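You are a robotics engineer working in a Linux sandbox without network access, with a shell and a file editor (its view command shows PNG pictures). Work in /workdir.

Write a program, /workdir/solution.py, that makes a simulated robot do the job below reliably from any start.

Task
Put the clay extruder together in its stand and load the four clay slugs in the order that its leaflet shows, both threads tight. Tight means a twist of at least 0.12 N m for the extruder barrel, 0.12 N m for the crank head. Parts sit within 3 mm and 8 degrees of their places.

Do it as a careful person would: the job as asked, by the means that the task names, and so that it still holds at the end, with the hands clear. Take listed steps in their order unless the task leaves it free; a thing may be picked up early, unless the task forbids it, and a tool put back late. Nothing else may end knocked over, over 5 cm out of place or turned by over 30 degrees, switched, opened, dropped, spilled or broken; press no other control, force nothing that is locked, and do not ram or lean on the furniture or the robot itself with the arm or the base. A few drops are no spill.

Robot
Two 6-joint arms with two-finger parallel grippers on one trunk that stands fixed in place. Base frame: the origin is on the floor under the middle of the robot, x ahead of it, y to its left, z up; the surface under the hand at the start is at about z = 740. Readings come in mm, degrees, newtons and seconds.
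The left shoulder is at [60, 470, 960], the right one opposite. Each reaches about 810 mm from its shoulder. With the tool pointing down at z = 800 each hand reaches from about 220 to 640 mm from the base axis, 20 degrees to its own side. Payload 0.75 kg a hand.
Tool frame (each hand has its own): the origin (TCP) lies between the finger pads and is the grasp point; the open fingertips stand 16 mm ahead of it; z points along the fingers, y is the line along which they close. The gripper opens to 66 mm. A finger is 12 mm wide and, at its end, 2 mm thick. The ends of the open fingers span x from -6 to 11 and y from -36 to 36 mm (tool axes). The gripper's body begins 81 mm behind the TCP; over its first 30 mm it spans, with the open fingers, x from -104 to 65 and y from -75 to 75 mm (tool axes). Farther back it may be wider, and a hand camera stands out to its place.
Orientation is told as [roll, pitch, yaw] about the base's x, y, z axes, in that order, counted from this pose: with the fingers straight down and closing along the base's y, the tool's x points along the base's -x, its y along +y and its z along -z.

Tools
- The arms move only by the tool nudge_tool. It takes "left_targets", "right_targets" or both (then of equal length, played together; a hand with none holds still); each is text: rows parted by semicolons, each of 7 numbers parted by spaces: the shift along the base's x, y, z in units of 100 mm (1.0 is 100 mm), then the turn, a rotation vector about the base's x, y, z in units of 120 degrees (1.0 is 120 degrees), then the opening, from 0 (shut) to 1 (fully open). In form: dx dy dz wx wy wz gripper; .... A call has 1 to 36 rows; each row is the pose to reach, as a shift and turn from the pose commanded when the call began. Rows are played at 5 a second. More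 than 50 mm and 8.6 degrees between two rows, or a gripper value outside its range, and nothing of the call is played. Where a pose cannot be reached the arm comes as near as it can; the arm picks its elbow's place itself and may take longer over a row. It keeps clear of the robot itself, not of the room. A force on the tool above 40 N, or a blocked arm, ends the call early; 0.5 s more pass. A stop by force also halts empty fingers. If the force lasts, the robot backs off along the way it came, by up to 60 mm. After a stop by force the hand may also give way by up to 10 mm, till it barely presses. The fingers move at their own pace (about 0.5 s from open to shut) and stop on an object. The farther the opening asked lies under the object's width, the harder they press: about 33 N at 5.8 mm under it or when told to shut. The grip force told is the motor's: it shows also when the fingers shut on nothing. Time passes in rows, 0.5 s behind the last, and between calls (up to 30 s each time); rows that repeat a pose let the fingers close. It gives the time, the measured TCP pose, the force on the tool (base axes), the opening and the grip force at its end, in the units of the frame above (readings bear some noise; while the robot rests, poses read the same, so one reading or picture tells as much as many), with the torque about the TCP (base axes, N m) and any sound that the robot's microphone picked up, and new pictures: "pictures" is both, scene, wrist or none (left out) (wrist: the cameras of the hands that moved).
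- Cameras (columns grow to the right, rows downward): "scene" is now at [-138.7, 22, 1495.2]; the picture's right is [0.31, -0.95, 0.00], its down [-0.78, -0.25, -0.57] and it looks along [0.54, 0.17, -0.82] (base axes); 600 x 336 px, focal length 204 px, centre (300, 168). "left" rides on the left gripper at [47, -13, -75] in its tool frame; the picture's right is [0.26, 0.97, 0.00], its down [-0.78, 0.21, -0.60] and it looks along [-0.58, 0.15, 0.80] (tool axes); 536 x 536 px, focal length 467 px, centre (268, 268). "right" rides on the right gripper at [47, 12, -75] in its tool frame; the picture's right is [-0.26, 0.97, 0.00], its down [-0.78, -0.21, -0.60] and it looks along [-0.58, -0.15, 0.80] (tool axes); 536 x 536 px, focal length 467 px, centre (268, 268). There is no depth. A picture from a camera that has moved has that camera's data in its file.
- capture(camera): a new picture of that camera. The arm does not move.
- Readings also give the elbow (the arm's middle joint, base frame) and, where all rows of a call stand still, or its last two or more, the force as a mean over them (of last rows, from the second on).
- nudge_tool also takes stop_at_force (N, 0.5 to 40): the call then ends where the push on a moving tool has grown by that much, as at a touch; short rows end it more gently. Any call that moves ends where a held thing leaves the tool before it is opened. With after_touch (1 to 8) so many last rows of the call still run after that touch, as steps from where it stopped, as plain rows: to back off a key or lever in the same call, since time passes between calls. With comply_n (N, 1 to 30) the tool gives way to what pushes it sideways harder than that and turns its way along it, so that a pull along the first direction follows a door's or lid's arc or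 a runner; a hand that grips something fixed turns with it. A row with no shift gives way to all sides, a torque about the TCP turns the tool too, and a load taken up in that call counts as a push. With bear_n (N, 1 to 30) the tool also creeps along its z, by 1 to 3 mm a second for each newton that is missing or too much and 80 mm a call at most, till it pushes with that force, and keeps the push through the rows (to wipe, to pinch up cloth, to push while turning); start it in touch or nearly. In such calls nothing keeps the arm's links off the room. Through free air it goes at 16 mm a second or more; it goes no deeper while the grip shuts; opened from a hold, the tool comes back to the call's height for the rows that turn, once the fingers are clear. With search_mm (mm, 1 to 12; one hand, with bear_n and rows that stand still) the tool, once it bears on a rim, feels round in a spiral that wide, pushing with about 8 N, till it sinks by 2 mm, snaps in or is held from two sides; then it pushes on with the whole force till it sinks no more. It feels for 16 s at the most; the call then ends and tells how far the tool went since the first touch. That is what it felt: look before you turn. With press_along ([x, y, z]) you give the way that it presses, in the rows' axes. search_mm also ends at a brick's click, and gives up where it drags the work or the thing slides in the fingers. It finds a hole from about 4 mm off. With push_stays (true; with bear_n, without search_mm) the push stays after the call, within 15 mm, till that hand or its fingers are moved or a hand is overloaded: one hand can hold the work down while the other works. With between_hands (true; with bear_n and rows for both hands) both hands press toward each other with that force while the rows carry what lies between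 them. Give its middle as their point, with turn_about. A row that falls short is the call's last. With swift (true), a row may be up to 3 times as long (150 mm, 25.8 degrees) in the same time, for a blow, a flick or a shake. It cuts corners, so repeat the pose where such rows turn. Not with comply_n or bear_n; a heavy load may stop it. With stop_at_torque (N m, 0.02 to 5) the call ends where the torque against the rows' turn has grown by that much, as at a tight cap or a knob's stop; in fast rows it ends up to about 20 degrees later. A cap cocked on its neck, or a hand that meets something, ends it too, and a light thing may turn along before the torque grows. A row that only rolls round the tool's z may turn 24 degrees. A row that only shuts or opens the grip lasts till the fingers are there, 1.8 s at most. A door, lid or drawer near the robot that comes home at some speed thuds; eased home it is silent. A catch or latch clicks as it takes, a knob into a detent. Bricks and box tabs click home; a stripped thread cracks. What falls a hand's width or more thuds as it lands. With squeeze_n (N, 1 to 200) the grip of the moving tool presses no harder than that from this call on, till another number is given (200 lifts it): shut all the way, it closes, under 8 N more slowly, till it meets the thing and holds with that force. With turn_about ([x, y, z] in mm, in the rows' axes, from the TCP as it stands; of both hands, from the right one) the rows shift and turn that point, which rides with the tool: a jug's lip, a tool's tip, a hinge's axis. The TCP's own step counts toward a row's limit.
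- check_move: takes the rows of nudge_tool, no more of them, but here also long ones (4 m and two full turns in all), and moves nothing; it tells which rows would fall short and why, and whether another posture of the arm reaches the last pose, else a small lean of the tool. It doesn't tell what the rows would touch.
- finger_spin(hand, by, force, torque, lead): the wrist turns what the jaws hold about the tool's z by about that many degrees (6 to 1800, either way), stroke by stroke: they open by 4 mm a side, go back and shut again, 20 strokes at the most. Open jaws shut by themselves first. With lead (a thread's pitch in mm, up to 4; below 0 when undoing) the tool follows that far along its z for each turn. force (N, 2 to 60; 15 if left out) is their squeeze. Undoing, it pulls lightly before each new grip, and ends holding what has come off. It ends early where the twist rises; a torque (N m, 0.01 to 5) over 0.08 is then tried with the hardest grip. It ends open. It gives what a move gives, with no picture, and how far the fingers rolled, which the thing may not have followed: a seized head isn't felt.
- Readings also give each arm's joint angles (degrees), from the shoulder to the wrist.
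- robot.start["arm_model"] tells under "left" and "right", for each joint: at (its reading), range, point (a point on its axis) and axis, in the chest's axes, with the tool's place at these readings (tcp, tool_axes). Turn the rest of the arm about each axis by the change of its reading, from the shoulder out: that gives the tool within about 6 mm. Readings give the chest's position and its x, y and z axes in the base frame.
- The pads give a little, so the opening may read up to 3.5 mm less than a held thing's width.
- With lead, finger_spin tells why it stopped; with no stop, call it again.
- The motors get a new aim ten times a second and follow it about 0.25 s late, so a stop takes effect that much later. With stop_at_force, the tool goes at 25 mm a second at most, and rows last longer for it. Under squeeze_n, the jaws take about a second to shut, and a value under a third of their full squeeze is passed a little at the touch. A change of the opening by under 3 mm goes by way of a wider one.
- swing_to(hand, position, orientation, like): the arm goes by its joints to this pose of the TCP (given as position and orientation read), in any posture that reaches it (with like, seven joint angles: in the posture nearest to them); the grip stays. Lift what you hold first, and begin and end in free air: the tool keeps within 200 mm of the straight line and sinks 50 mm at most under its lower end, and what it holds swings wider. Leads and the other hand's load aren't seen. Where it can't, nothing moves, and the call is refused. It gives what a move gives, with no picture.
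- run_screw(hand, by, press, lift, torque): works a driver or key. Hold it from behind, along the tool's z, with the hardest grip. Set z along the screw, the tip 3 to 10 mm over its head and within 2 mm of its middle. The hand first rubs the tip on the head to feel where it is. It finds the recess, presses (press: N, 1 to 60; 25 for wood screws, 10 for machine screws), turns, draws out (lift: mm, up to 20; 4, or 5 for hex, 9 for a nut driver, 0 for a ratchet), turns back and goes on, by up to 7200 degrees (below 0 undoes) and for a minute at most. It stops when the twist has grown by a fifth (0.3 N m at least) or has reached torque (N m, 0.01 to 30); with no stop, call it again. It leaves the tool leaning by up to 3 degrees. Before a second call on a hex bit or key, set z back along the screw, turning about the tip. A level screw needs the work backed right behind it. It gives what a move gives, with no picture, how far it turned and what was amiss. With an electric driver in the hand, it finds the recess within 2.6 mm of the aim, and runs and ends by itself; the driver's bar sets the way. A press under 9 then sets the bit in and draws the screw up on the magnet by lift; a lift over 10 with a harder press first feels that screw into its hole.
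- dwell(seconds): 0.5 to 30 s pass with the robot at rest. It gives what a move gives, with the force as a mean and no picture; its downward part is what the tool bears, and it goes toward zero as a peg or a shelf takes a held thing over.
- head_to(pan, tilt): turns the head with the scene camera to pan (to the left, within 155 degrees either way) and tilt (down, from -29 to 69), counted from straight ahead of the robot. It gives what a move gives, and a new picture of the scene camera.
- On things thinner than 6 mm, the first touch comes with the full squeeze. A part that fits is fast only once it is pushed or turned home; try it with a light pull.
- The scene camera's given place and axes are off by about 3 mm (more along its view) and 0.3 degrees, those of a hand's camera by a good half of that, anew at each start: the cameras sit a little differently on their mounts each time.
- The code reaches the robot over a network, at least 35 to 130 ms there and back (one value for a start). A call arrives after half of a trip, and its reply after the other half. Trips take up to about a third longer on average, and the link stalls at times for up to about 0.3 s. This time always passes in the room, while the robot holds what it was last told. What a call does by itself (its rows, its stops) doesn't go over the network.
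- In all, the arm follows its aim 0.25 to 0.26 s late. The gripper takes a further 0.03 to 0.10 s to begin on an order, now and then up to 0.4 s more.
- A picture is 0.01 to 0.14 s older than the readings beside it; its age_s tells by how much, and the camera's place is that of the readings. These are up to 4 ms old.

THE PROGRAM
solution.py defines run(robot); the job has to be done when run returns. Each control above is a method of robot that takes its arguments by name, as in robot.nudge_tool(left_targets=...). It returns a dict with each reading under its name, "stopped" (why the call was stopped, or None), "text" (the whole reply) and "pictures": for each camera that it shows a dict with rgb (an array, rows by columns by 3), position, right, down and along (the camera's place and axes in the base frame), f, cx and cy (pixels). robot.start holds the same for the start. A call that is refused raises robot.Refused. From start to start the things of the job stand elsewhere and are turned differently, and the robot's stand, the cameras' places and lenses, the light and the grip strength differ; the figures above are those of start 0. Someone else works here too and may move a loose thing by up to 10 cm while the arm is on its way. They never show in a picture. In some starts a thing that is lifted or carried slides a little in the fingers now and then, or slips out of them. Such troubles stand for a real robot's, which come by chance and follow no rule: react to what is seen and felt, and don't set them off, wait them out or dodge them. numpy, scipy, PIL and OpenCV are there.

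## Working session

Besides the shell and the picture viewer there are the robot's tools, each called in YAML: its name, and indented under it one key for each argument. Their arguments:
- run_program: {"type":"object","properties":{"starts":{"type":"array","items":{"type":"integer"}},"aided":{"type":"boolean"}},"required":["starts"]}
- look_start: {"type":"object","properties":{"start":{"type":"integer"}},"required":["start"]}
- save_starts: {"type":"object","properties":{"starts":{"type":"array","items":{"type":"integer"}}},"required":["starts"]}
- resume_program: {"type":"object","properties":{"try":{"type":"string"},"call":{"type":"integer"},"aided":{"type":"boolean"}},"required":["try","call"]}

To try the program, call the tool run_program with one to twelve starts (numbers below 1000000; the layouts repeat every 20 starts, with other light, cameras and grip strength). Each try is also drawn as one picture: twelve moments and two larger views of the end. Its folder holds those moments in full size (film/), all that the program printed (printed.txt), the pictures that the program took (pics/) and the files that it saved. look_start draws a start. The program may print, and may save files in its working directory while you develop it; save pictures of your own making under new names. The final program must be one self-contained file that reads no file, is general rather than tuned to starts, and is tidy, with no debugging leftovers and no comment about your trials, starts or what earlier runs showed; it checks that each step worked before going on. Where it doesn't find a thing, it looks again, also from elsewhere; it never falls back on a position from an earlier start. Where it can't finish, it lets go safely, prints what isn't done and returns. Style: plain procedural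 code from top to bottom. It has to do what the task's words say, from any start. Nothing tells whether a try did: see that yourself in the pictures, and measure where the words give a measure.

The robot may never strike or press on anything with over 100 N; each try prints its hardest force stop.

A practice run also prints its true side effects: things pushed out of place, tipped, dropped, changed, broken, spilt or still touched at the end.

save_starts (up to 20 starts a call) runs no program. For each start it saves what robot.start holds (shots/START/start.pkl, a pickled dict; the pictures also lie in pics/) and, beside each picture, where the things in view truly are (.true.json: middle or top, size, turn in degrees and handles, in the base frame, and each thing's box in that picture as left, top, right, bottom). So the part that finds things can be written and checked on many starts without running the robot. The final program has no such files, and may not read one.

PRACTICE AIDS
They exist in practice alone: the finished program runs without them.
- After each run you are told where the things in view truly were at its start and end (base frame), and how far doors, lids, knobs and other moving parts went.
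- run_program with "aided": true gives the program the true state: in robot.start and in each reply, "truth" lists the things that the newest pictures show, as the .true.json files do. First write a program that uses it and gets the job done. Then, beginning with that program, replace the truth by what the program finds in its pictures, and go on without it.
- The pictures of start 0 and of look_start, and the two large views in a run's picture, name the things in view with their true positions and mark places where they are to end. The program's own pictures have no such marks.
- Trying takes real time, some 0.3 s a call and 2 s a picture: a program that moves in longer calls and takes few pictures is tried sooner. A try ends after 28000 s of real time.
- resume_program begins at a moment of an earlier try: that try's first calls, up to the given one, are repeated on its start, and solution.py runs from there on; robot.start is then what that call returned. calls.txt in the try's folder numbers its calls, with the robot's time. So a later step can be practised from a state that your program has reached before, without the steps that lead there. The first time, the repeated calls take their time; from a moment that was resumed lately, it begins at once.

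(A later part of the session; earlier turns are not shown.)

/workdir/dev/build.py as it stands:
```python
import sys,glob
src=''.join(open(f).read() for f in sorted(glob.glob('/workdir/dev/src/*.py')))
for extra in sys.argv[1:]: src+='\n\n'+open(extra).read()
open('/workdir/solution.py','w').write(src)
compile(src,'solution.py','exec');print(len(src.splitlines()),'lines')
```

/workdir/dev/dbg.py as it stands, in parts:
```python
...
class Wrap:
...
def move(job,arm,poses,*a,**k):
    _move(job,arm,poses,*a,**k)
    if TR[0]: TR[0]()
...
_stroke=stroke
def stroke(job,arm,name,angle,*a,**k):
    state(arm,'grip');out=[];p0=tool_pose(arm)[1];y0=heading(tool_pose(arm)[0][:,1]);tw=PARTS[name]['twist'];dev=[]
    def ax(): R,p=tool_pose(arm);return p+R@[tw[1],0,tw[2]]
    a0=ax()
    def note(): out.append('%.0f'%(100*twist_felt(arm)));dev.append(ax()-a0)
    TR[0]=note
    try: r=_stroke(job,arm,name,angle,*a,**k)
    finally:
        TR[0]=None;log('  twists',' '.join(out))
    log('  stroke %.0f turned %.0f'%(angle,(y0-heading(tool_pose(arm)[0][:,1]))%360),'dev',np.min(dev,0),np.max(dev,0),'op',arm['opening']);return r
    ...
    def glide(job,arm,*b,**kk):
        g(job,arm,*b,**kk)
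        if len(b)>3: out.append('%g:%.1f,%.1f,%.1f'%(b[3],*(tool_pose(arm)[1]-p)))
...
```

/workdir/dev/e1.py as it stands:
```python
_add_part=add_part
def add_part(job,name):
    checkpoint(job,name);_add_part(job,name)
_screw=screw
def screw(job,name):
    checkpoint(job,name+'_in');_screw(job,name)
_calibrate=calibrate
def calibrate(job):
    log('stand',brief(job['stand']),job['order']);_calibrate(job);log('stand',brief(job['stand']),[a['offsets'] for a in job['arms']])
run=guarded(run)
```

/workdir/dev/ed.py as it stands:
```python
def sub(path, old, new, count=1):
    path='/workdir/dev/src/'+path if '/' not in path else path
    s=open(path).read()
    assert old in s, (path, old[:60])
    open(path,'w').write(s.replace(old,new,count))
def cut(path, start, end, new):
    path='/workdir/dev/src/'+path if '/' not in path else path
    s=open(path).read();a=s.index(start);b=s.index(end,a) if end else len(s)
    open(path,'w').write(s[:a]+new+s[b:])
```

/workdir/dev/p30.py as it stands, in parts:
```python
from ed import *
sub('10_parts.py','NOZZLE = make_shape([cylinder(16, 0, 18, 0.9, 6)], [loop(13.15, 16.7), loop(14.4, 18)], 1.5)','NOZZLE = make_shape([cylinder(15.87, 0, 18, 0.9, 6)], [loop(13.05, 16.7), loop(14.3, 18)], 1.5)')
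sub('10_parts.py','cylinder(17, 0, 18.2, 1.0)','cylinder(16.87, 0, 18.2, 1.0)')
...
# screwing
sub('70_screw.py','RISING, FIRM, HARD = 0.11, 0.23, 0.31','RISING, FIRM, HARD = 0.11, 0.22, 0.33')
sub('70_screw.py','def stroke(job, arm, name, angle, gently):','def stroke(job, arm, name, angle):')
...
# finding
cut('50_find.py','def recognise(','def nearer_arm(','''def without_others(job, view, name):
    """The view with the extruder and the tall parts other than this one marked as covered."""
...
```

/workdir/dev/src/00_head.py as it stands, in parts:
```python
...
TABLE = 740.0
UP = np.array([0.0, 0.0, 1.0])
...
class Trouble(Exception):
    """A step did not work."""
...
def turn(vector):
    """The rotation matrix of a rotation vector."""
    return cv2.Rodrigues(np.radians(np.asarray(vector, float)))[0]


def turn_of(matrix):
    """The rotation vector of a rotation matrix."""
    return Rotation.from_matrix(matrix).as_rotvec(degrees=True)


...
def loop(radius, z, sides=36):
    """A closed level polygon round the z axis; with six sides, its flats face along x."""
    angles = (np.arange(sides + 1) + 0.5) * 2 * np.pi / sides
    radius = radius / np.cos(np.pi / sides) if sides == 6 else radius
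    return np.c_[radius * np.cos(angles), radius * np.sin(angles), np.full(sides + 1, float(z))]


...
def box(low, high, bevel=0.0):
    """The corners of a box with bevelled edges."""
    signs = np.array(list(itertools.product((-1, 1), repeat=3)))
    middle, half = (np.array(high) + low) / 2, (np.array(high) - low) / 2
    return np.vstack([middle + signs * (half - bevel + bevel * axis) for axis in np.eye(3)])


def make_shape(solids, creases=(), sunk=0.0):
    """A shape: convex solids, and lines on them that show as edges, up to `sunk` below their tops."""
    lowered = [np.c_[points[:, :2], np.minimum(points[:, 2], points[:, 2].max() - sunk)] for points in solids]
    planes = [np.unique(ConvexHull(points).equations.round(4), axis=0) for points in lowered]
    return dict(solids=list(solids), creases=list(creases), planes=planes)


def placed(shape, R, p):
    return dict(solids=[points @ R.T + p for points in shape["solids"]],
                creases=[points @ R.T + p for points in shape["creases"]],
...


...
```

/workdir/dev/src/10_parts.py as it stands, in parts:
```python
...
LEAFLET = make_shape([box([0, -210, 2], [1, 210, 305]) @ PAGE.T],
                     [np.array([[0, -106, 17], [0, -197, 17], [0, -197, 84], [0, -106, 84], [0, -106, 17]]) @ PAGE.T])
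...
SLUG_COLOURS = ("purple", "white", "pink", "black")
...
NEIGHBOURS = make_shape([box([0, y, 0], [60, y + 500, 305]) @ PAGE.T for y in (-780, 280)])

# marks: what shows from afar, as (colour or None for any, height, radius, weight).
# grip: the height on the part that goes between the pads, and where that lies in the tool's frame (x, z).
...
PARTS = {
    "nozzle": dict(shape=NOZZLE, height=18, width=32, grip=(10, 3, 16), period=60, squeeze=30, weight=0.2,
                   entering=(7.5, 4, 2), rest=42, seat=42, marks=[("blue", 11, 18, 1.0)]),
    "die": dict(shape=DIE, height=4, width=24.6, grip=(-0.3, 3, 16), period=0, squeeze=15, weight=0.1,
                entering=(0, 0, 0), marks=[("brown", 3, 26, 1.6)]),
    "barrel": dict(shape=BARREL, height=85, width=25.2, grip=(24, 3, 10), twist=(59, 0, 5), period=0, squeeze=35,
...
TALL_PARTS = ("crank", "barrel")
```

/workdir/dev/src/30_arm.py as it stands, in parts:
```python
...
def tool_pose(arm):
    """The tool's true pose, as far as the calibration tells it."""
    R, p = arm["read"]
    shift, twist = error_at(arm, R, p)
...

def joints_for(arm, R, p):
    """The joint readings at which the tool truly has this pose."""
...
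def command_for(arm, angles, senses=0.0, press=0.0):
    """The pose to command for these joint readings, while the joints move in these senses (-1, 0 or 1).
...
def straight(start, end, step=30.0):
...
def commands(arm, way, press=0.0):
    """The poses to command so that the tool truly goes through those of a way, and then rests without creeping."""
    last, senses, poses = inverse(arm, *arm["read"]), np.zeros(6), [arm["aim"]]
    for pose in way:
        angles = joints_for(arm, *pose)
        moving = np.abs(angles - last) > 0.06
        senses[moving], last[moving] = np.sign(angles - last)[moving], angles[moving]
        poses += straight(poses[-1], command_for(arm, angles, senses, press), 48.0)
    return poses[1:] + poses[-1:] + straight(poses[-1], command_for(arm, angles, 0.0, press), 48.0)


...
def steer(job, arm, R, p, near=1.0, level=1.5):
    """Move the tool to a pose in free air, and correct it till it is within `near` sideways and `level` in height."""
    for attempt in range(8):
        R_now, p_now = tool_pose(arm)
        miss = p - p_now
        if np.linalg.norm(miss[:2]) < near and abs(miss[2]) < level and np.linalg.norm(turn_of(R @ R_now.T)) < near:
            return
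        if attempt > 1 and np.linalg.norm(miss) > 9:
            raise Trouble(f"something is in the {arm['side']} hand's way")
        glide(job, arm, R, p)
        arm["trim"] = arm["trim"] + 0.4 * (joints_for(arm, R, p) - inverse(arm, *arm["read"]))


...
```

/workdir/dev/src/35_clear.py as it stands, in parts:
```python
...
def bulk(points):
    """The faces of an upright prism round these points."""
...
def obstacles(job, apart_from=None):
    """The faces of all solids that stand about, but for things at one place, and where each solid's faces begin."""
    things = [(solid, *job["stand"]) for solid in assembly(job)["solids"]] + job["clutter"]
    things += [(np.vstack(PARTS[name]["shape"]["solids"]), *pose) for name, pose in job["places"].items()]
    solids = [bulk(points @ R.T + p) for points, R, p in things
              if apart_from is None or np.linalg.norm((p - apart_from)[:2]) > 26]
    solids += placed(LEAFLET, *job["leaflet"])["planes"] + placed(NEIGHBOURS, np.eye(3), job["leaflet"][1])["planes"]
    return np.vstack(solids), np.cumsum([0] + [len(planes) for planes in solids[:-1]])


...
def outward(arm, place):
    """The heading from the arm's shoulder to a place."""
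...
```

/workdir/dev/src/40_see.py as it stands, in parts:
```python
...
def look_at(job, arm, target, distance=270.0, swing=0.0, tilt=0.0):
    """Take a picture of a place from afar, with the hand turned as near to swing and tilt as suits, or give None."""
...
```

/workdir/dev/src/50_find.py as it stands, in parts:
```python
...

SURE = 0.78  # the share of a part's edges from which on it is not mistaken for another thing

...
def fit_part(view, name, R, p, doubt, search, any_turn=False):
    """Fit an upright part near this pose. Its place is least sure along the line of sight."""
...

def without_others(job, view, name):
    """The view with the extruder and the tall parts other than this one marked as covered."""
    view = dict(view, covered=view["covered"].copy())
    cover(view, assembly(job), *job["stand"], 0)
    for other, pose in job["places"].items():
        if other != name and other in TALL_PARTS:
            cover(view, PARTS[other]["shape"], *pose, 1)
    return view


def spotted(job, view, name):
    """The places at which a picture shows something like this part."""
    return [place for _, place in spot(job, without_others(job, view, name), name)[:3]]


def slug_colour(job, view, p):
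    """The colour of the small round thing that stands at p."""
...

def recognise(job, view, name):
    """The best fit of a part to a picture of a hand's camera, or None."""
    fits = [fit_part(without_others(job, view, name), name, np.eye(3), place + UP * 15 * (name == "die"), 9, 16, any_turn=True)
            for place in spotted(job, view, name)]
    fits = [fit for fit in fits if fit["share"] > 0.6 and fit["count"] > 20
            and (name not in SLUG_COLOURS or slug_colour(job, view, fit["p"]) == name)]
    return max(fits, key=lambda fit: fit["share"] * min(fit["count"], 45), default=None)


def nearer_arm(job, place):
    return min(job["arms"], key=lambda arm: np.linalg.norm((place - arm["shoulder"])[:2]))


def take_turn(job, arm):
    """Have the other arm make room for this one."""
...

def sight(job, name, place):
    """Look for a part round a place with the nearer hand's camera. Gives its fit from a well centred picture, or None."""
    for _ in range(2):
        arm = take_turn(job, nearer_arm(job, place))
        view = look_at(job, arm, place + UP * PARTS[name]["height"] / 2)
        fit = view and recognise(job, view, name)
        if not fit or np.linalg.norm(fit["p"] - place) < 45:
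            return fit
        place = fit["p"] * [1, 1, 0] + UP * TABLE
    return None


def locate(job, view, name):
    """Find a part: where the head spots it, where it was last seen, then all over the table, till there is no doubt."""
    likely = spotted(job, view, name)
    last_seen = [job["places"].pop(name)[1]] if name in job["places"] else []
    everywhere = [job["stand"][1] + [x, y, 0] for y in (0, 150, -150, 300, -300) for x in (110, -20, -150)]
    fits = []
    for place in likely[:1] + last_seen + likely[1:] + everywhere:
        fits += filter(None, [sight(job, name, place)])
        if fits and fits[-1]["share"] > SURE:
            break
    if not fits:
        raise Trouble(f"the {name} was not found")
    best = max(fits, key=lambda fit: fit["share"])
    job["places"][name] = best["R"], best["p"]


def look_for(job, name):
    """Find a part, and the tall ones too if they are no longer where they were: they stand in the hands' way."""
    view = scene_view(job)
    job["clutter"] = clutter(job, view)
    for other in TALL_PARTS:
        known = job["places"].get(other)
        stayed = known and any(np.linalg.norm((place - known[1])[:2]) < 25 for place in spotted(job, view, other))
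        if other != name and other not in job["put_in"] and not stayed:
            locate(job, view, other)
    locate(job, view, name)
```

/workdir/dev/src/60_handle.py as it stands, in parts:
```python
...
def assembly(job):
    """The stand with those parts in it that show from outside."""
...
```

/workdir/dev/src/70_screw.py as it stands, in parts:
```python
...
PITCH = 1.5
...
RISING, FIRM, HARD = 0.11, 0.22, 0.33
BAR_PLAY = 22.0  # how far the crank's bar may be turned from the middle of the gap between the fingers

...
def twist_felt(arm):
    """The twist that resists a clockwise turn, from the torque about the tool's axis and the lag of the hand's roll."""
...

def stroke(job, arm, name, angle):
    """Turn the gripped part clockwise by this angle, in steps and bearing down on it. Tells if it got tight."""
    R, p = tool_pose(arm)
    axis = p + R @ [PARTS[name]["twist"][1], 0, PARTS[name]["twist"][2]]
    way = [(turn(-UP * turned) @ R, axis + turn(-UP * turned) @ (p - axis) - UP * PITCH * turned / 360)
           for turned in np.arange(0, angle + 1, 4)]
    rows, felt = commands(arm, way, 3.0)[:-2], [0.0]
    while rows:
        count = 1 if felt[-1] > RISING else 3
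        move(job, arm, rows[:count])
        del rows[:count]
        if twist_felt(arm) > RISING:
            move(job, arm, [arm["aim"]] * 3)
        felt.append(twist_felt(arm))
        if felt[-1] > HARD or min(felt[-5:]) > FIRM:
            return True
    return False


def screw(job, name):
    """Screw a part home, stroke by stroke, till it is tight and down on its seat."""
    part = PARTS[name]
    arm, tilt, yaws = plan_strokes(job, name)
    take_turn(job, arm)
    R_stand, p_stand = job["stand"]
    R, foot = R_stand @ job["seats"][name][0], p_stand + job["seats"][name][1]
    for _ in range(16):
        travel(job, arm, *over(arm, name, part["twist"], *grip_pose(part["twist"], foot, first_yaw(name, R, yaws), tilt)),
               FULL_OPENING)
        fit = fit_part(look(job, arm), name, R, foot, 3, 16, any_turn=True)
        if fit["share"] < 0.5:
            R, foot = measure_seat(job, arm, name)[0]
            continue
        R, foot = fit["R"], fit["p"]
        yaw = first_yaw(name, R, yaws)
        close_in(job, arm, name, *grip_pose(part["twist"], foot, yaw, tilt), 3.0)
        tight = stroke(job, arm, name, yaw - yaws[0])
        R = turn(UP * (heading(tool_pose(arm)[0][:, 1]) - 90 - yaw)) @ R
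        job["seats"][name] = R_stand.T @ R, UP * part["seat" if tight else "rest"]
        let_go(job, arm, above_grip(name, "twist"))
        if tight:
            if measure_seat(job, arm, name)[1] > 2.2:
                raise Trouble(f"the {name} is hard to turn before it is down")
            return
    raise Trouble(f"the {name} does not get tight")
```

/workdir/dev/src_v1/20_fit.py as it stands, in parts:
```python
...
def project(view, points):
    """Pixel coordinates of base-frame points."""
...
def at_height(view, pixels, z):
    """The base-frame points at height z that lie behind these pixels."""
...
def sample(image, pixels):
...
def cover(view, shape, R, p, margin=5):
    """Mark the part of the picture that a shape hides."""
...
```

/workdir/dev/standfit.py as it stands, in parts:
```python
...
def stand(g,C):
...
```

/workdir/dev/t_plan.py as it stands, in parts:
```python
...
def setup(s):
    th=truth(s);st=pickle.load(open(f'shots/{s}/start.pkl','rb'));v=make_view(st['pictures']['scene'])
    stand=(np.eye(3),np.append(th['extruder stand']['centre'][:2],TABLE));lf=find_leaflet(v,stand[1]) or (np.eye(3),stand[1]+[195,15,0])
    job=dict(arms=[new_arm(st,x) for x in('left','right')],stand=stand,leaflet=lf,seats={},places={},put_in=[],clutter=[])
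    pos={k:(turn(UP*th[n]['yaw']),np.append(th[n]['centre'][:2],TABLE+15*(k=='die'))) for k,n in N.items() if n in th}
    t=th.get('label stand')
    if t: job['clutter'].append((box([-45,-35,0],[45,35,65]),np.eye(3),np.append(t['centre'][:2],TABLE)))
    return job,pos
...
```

View /workdir/view/tmp.png

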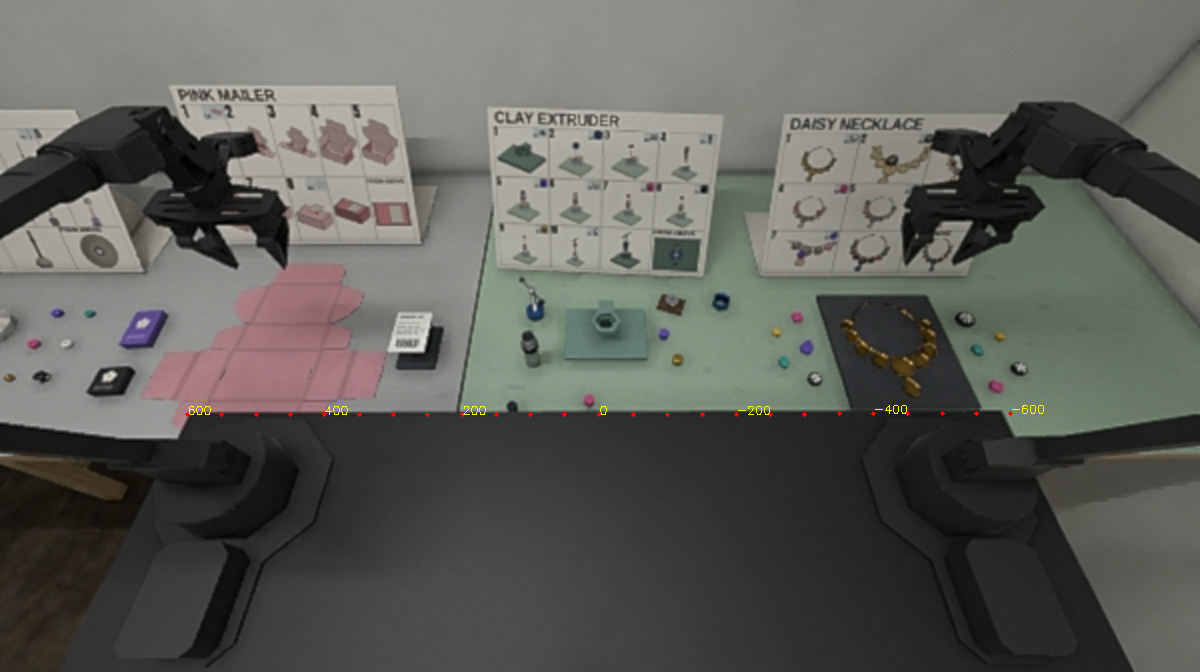

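```bash
cd /workdir/dev; cat > p31.py <<'E'
from ed import *
# strokes
cut('70_screw.py','def stroke(','def screw(','''def stroke(job, arm, name, angle):
    """Turn the gripped part clockwise by this angle, in steps. Tells if it got tight.

    The hand bears down on the part, the harder the more it rises, so that it cannot draw anything out of the stand.
    """
    R, p = tool_pose(arm)
    axis = p + R @ [PARTS[name]["twist"][1], 0, PARTS[name]["twist"][2]]
    way = [(turn(-UP * turned) @ R, axis + turn(-UP * turned) @ (p - axis) - UP * PITCH * turned / 360)
           for turned in np.arange(0, angle + 1, 4)]
    felt, heights = [0.0], []
    while way:
        count = 1 if felt[-1] > RISING else 3
        heights.append(tool_pose(arm)[1][2])
        press = min(BEARING + heights[-1] - min(heights), 9.0)
        move(job, arm, [command_for(arm, joints_for(arm, *pose), 0.0, press) for pose in way[:count]])
        del way[:count]
        if twist_felt(arm) > RISING:
            move(job, arm, [arm["aim"]] * 3)
        felt.append(twist_felt(arm))
        if felt[-1] > HARD or min(felt[-5:]) > FIRM:
            return True
    return False


''')
sub('70_screw.py','BAR_PLAY = 22.0','BEARING = 3.5  # N\nBAR_PLAY = 22.0')
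sub('70_screw.py','[1] > 2.2:','[1] > 3.2:')
# base
sub('10_parts.py','''# marks: what shows''','''# The plate that carries the robot's arms reaches over the near edge of the table.
BASE = box([-200, -600, TABLE], [171, 600, 833])

# marks: what shows''')
sub('35_clear.py','''    solids += placed(LEAFLET, *job["leaflet"])["planes"] + placed(NEIGHBOURS, np.eye(3), job["leaflet"][1])["planes"]
''','''    solids += placed(LEAFLET, *job["leaflet"])["planes"] + placed(NEIGHBOURS, np.eye(3), job["leaflet"][1])["planes"]
    solids.append(bulk(BASE))
''')
cut('50_find.py','def without_others','def spotted','''def without_others(job, view, name):
    """The view with the robot's base, the extruder and the tall parts other than this one marked as covered."""
    pixels = np.moveaxis(np.indices(view["covered"].shape)[::-1], 0, -1)
    view = dict(view, covered=view["covered"] | (at_height(view, pixels, BASE[:, 2].max())[..., 0] < BASE[:, 0].max()))
    cover(view, assembly(job), *job["stand"], 0)
    for other, pose in job["places"].items():
        if other != name and other in TALL_PARTS:
            cover(view, PARTS[other]["shape"], *pose, 1)
    return view


''')
cut('50_find.py','def recognise','def nearer_arm','''def blotchiness(view, p):
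    """How uneven the top of a slug at p looks. Clay is plain, unlike print that happens to show the same edges."""
    top = p + np.vstack([loop(radius, 15, 12) for radius in (1.5, 3, 4.5, 6)])
    brightness = sample(view["smooth"], project(view, top)[None])[0].mean(1)
    return brightness.std() / (brightness.mean() + 25)


def recognise(job, view, name):
    """The best fit of a part to a picture of a hand's camera, or None."""
    fits = [fit_part(without_others(job, view, name), name, np.eye(3), place + UP * 15 * (name == "die"), 9, 16, any_turn=True)
            for place in spotted(job, view, name)]
    if name in SLUG_COLOURS:
        fits = [dict(fit, share=fit["share"] - 3 * blotchiness(view, fit["p"]))
                for fit in fits if slug_colour(job, view, fit["p"]) == name]
    fits = [fit for fit in fits if fit["share"] > 0.55 and fit["count"] > 20]
    return max(fits, key=lambda fit: fit["share"] * min(fit["count"], 45), default=None)


''')
cut('50_find.py','def sight','def look_for','''def sight(job, name, place):
    """Look for a part round a place with the nearer hand's camera, and from other sides where it is only glimpsed.

    Gives its pose from a clear and well centred picture, or None.
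    """
    for swing in (0, 0, 50, -50):
        arm = take_turn(job, nearer_arm(job, place))
        facing_base = 70 * np.sign(outward(arm, place)) * (place[0] < BASE[:, 0].max() + 60)
        view = look_at(job, arm, place + UP * PARTS[name]["height"] / 2, 270 - abs(swing), swing + facing_base)
        fit = view and recognise(job, view, name)
        if not fit:
            break
        if fit["share"] > SURE and np.linalg.norm(fit["p"] - place) < 45:
            return fit["R"], fit["p"]
        place = fit["p"] * [1, 1, 0] + UP * TABLE
    return None


def locate(job, view, name):
    """Find a part: where the head spots it, where it was last seen, then all over the table, from the base on."""
    likely = spotted(job, view, name)
    last_seen = [job["places"].pop(name)[1]] if name in job["places"] else []
    everywhere = [np.array([x, job["stand"][1][1] + y, TABLE]) for x in np.linspace(205, job["stand"][1][0] + 110, 3)
                  for y in (0, 150, -150, 300, -300)]
    for place in likely[:1] + last_seen + likely[1:] + everywhere:
        pose = sight(job, name, place)
        if pose:
            job["places"][name] = pose
            return
    raise Trouble(f"the {name} was not found")


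''')
sub('50_find.py','SURE = 0.78','SURE = 0.75')
# steer
sub('30_arm.py','''    return poses[1:] + poses[-1:] + straight(poses[-1], command_for(arm, angles, 0.0, press), 48.0)
''','''    poses += poses[-1:] + straight(poses[-1], command_for(arm, angles, 0.0, press), 48.0)
    return poses[1:] + poses[-1:] * 2
''')
cut('30_arm.py','    for attempt in range(8):','        glide(job, arm, R, p)\n','''    miss = np.zeros(3)
    for attempt in range(10):
        R_now, p_now = tool_pose(arm)
        before, miss = miss, p - p_now
        if np.linalg.norm(miss[:2]) < near and abs(miss[2]) < level and np.linalg.norm(turn_of(R @ R_now.T)) < near:
            return
        if attempt > 1 and np.linalg.norm(miss) > 8 and np.linalg.norm(miss - before) < 2:
            raise Trouble(f"something is in the {arm['side']} hand's way")
''')
E
python3 p31.py; cd ..; python3 dev/build.py dev/dbg.py dev/e1.py; timeout 550 python3 dev/t_plan.py 8 12 11 6 3 18; python3 dev/t_plan2.py 8:white 12:white 8:black 6:crank
```

```text
1579 linesTraceback (most recent call last):
  File "/workdir/dev/t_plan.py", line 16, in <module>
    c=plan(job,name);del job['places'][name]
  File "/workdir/solution.py", line 1512, in g
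    if not before: log(' ',name,*([] if before else [brief(x) for x in a]),'->',brief(r))
                   ~~~^^^^^^^^^^^^^^^^^^^^^^^^^^^^^^^^^^^^^^^^^^^^^^^^^^^^^^^^^^^^^^^^^^^
  File "/workdir/solution.py", line 1452, in log
    LOG[0]=LOG[0] or open('log.txt','w');print('%4d %6.1f'%(W.n,W.t),*a,flush=True,file=LOG[0])
                                                            ^^^
AttributeError: 'NoneType' object has no attribute 'n'
Traceback (most recent call last):
  File "/workdir/dev/t_plan2.py", line 10, in <module>
    part=PARTS[name];R,p=pos[name];print(s,name,'at',p,'stand',job['stand'][1],'leaflet',job['leaflet'][1],round(heading(job['leaflet'][0][:,0])),{n:(q[1]-p)[:2] for n,q in job['places'].items() if 0<np.linalg.norm(q[1]-p)<130})
                         ~~~^^^^^^
KeyError: 'white'
```

```bash
cd /workdir; rm -f log.txt; head -12 dev/t_scene.py; python3 dev/build.py; python3 - <<'E'
import re
s=open('dev/t_plan.py').read()
s=s.replace("    t=th.get('label stand')","    for k,xy in {8:{'white':(186,130)},12:{'white':(194,126)}}.get(s,{}).items(): pos[k]=np.eye(3),np.append(xy,TABLE)\n    t=th.get('label stand')")
open('dev/t_plan.py','w').write(s)
E
timeout 550 python3 dev/t_plan.py 8 12 11 6 3 18; python3 dev/t_plan2.py 8:white 12:white 8:black 6:crank
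```

```text
import sys,pickle,json,glob,time;sys.path.insert(0,'/workdir')
from solution import *
np.set_printoptions(precision=2,suppress=True,linewidth=200)
def truth(s):
    th={}
    for c in ['scene','left','right']:
        for t in json.load(open(f'shots/{s}/pics/000_{c}.true.json'))['things']: th[t['name']]=t
    return th
N={'nozzle':'extruder nozzle','die':'die rest','barrel':'extruder barrel','piston':'brass piston','crank':'crank head',**{c:c+' clay slug' for c in SLUG_COLOURS}}
if __name__=='__main__':
  P=[(s,pickle.load(open(f'runs/007_start{s}/log.pkl','rb'))[1][1]['pictures']['scene']) for s in(2,3,7,12,16,18)]
  P+=[(0,pickle.load(open('runs/006_start0/log.pkl','rb'))[1][93]['r']['pictures']['scene']),(11,pickle.load(open('runs/005_start11/log.pkl','rb'))[1][70]['r']['pictures']['scene'])]
1432 lines
8  noz:r0/10 die:r0/10 bar:l-12/6 pur:r16/9 whi:l20/-2! pin:l-4/-1! bla:l4/-3! pis:r20/9 cra:l4/9 19s
12  noz:r20/9 die:l-8/-1! bar:l20/10 whi:l16/-1! pin:r44/7 pis:r20/10 cra:l0/10 13s
11  noz:r0/10 die:r-16/9 bar:l12/10 pur:r-12/-0! pin:r8/-1! pis:r0/10 cra:l16/10 11s
6  noz:r24/9 die:r24/10 bar:l8/9 pur:l12/9 whi:l-16/-1! pin:r24/10 bla:l8/3! pis:r24/10 cra:l12/9 10s
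3  noz:r36/2! die:r12/10 bar:r12/5 whi:l44/2! pis:l20/4 cra:l20/9 5s
18  noz:r24/9 die:r40/6 bar:r24/9 pur:r24/9 whi:l12/10 bla:l12/10 pis:r24/9 cra:l12/10 7s
8 white at [186. 130. 740.] stand [375. -15. 740.] leaflet [531.  -1. 739.] -4 {'pink': array([  52., -115.]), 'black': array([40., 14.])}
   l  -16:[y0 s-8 c-46|9] -8:[y0 s-19 c-45|9] 0:[y-180 s-27 c-44|2] 8:[y-180 s-18 c-46|10] 16:[y-180 s-7 c-46|10] 24:[y-190 s-7 c-46|10] 32:[y-160 s-8 c-45|10] 40:[y-150 s-8 c-46|10] 48:[y-140 s-8 c-45|10] 56:[y-130 s-11 c-45|10]
   r  -16:[y-2 s-16 c-46|9] -8:[y-2 s-24 c-45|9] 0:[y178 s-31 c-44|10] 8:[y178 s-23 c-46|10] 16:[y178 s-16 c-46|10] 24:[y168 s-16 c-46|10] 32:[y158 s-11 c-46|10] 40:[y148 s-9 c-46|10] 48:[y148 s-3 c-45|10] 56:[y138 s-1 c-46|9]
12 white at [194. 126. 740.] stand [375.  85. 740.] leaflet [524.  72. 742.] 0 {}
   l  -16:[y1 s-1 c-46|10] -8:[y1 s-12 c-45|10] 0:[y-179 s-21 c-44|10] 8:[y-179 s-11 c-46|10] 16:[y-179 s-0 c-46|10] 24:[y-169 s-1 c-46|10] 32:[y-159 s-1 c-45|10] 40:[y-149 s-1 c-46|10] 48:[y-139 s-1 c-45|10] 56:[y-129 s-4 c-45|9]
   r  -16:[y-3 s-16 c-46|-16] -8:[y-3 s-17 c-45|-16] 0:[y177 s-23 c-44|-16] 8:[y177 s-16 c-46|-16] 16:[y177 s-16 c-46|-0] 24:[y157 s-14 c-46|10] 32:[y157 s-9 c-45|10] 40:[y147 s-2 c-46|10] 48:[y147 s-2 c-45|10] 56:[y147 s-5 c-45|10]
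8 black at [226. 144. 740.] stand [375. -15. 740.] leaflet [531.  -1. 739.] -4 {}
   l  -16:[y-33 s-2 c-46|9] -8:[y-23 s-3 c-45|9] 0:[y-13 s-3 c-44|2] 8:[y-93 s-4 c-46|10] 16:[y-93 s-3 c-46|10] 24:[y-133 s-1 c-46|10] 32:[y-113 s-2 c-45|10] 40:[y-103 s-15 c-46|10] 48:[y-113 s-6 c-45|10] 56:[y-113 s-9 c-45|10]
   r  -16:[y15 s-16 c-46|9] -8:[y15 s-16 c-45|9] 0:[y85 s-16 c-44|10] 8:[y85 s-16 c-46|10] 16:[y95 s-4 c-46|10] 24:[y95 s-3 c-46|10] 32:[y115 s-1 c-46|10] 40:[y135 s-0 c-46|10] 48:[y95 s-0 c-45|10] 56:[y135 s-3 c-45|9]
6 crank at [440. 178. 740.] stand [475.  35. 740.] leaflet [670.  50. 740.] 0 {}
   l  -16:[y41 s22 c25|9] -8:[y41 s24 c23|-9] 0:[y41 s25 c22|-16] 8:[y41 s26 c21|7] 16:[y41 s26 c20|10] 24:[y41 s25 c19|10] 32:[y41 s23 c16|10] 40:[y-139 s13 c27|10] 48:[y-139 s8 c29|10] 56:[y-139 s3 c30|10]
   r  -16:[y41 s-16 c25|-16] -8:[y41 s-16 c23|-16] 0:[y41 s-16 c22|-16] 8:[y41 s-16 c21|-16] 16:[y41 s-16 c20|-16] 24:[y41 s-16 c19|10] 32:[y41 s-16 c16|10] 40:[y41 s-16 c3|10] 48:[y41 s-18 c-6|10] 56:[y41 s-11 c-14|10]
```

```bash
cd /workdir/dev; cat > p32.py <<'E'
from ed import *
sub('10_parts.py','BASE = box([-200, -600, TABLE], [171, 600, 833])','BASE_EDGE, BASE_TOP = 171.0, 833.0\nBASE = make_shape([box([-200, -600, 0], [BASE_EDGE, 600, BASE_TOP])])')
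sub('35_clear.py','    solids.append(bulk(BASE))\n','    solids += BASE["planes"]\n')
sub('50_find.py','BASE[:, 2].max())[..., 0] < BASE[:, 0].max()','BASE_TOP)[..., 0] < BASE_EDGE')
sub('50_find.py','BASE[:, 0].max() + 60','BASE_EDGE + 60')
E
python3 p32.py; cd ..; python3 dev/build.py; timeout 550 python3 dev/t_plan.py 8 12 11 6 3 18; python3 dev/t_plan2.py 8:white 12:white 8:black 6:white 3:white
```

```text
1433 lines
8  noz:r0/10 die:r0/10 bar:l0/10 pur:r16/10 whi:l28/6 pin:r0/9 bla:l4/9 pis:r0/10 cra:l4/9 8s
12  noz:r20/9 die:l4/10 bar:l20/10 whi:l24/9 pin:l8/10 pis:r20/10 cra:l0/10 7s
11  noz:r0/10 die:r0/10 bar:l12/10 pur:r0/10 pin:r16/10 pis:r0/10 cra:l16/10 4s
6  noz:r24/9 die:r24/10 bar:l8/9 pur:l12/10 whi:l12/10 pin:r24/10 bla:l12/9 pis:r24/10 cra:l12/9 6s
3  noz:r36/2! die:r12/10 bar:r12/9 whi:l44/2! pis:l20/4 cra:l20/9 4s
18  noz:r24/9 die:r40/6 bar:r24/9 pur:l16/10 whi:l12/10 bla:l12/10 pis:r24/9 cra:l12/10 6s
8 white at [186. 130. 740.] stand [375. -15. 740.] leaflet [531.  -1. 739.] -4 {'pink': array([  52., -115.]), 'black': array([40., 14.])}
   l  -16:[y0 s-8 c7|9] -8:[y0 s-19 c3|9] 0:[y-180 s-27 c-13|2] 8:[y-180 s-18 c-5|10] 16:[y-180 s-7 c5|10] 24:[y-180 s5 c10|10] 32:[y-180 s17 c11|10] 40:[y-180 s20 c9|10] 48:[y-170 s19 c8|10] 56:[y-170 s16 c6|10]
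   r  -16:[y-2 s-16 c6|9] -8:[y-2 s-24 c3|9] 0:[y178 s-31 c-13|10] 8:[y178 s-23 c-6|10] 16:[y178 s-16 c4|10] 24:[y168 s-16 c6|10] 32:[y158 s-11 c4|10] 40:[y148 s-9 c1|10] 48:[y148 s-3 c2|10] 56:[y138 s-1 c-1|9]
12 white at [194. 126. 740.] stand [375.  85. 740.] leaflet [524.  72. 742.] 0 {}
   l  -16:[y1 s-1 c9|10] -8:[y1 s-12 c3|10] 0:[y-179 s-21 c-9|10] 8:[y-179 s-11 c1|10] 16:[y-179 s-0 c13|10] 24:[y-179 s11 c18|10] 32:[y-169 s11 c15|10] 40:[y-169 s23 c15|10] 48:[y-159 s21 c13|10] 56:[y-149 s15 c10|9]
   r  -16:[y-3 s-16 c9|-16] -8:[y-3 s-17 c3|-16] 0:[y177 s-23 c-9|-16] 8:[y177 s-16 c0|-16] 16:[y177 s-16 c11|-0] 24:[y157 s-14 c4|10] 32:[y157 s-9 c11|10] 40:[y147 s-2 c9|10] 48:[y147 s-2 c6|10] 56:[y137 s3 c6|10]
8 black at [226. 144. 740.] stand [375. -15. 740.] leaflet [531.  -1. 739.] -4 {}
   l  -16:[y-3 s29 c17|9] -8:[y-13 s6 c7|9] 0:[y-183 s9 c13|2] 8:[y-173 s14 c20|10] 16:[y-163 s13 c24|10] 24:[y-153 s14 c25|10] 32:[y-143 s15 c25|10] 40:[y-133 s16 c23|10] 48:[y-133 s18 c32|10] 56:[y-133 s12 c39|10]
   r  -16:[y15 s-16 c13|9] -8:[y15 s-16 c7|9] 0:[y85 s-16 c-0|10] 8:[y85 s-16 c-1|10] 16:[y95 s-4 c-1|10] 24:[y95 s-3 c-9|10] 32:[y125 s3 c13|10] 40:[y125 s6 c14|10] 48:[y115 s9 c8|10] 56:[y115 s3 c8|9]
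6 white at [333.  12. 740.] stand [475.  35. 740.] leaflet [670.  50. 740.] 0 {'black': array([ 50., -26.])}
   l  -16:[y-129 s10 c19|8] -8:[y-19 s11 c25|-10] 0:[y-59 s16 c24|-16] 8:[y-59 s21 c28|7] 16:[y-59 s17 c31|10] 24:[y-29 s12 c41|10] 32:[y-99 s14 c21|10] 40:[y-99 s15 c23|10] 48:[y-119 s17 c1|10] 56:[y-149 s-1 c-7|10]
   r  -16:[y150 s10 c26|-16] -8:[y140 s10 c38|-16] 0:[y60 s11 c17|-16] 8:[y60 s17 c17|-16] 16:[y60 s20 c17|-16] 24:[y40 s11 c20|10] 32:[y120 s17 c17|10] 40:[y120 s17 c13|10] 48:[y110 s14 c8|10] 56:[y130 s7 c6|10]
3 white at [615.  21. 740.] stand [475. -15. 740.] leaflet [670.   0. 740.] 0 {}
   l  -16:[y-39 s-16 c1|-16] -8:[y-39 s-16 c2|-16] 0:[y-39 s-16 c14|-16] 8:[y-39 s-16 c31|-16] 16:[y-39 s-16 c29|-0] 24:[y-39 s-16 c24|10] 32:[y-39 s-9 c22|10] 40:[y-39 s0 c15|10] 48:[y-59 s1 c13|10] 56:[y-59 s2 c5|10]
   r  -16:[y41 s-16 c0|-11] -8:[y41 s-16 c-0|-16] 0:[y41 s-16 c16|-16] 8:[y41 s-16 c32|-16] 16:[y41 s-16 c21|10] 24:[y41 s-16 c9|10] 32:[y41 s-16 c1|10] 40:[y41 s-16 c-2|10] 48:[y41 s-4 c-2|10] 56:[y31 s-5 c-12|10]
```

```bash
cd /workdir; python3 dev/build.py dev/dbg.py dev/e1.py
```

```text
1580 lines
```

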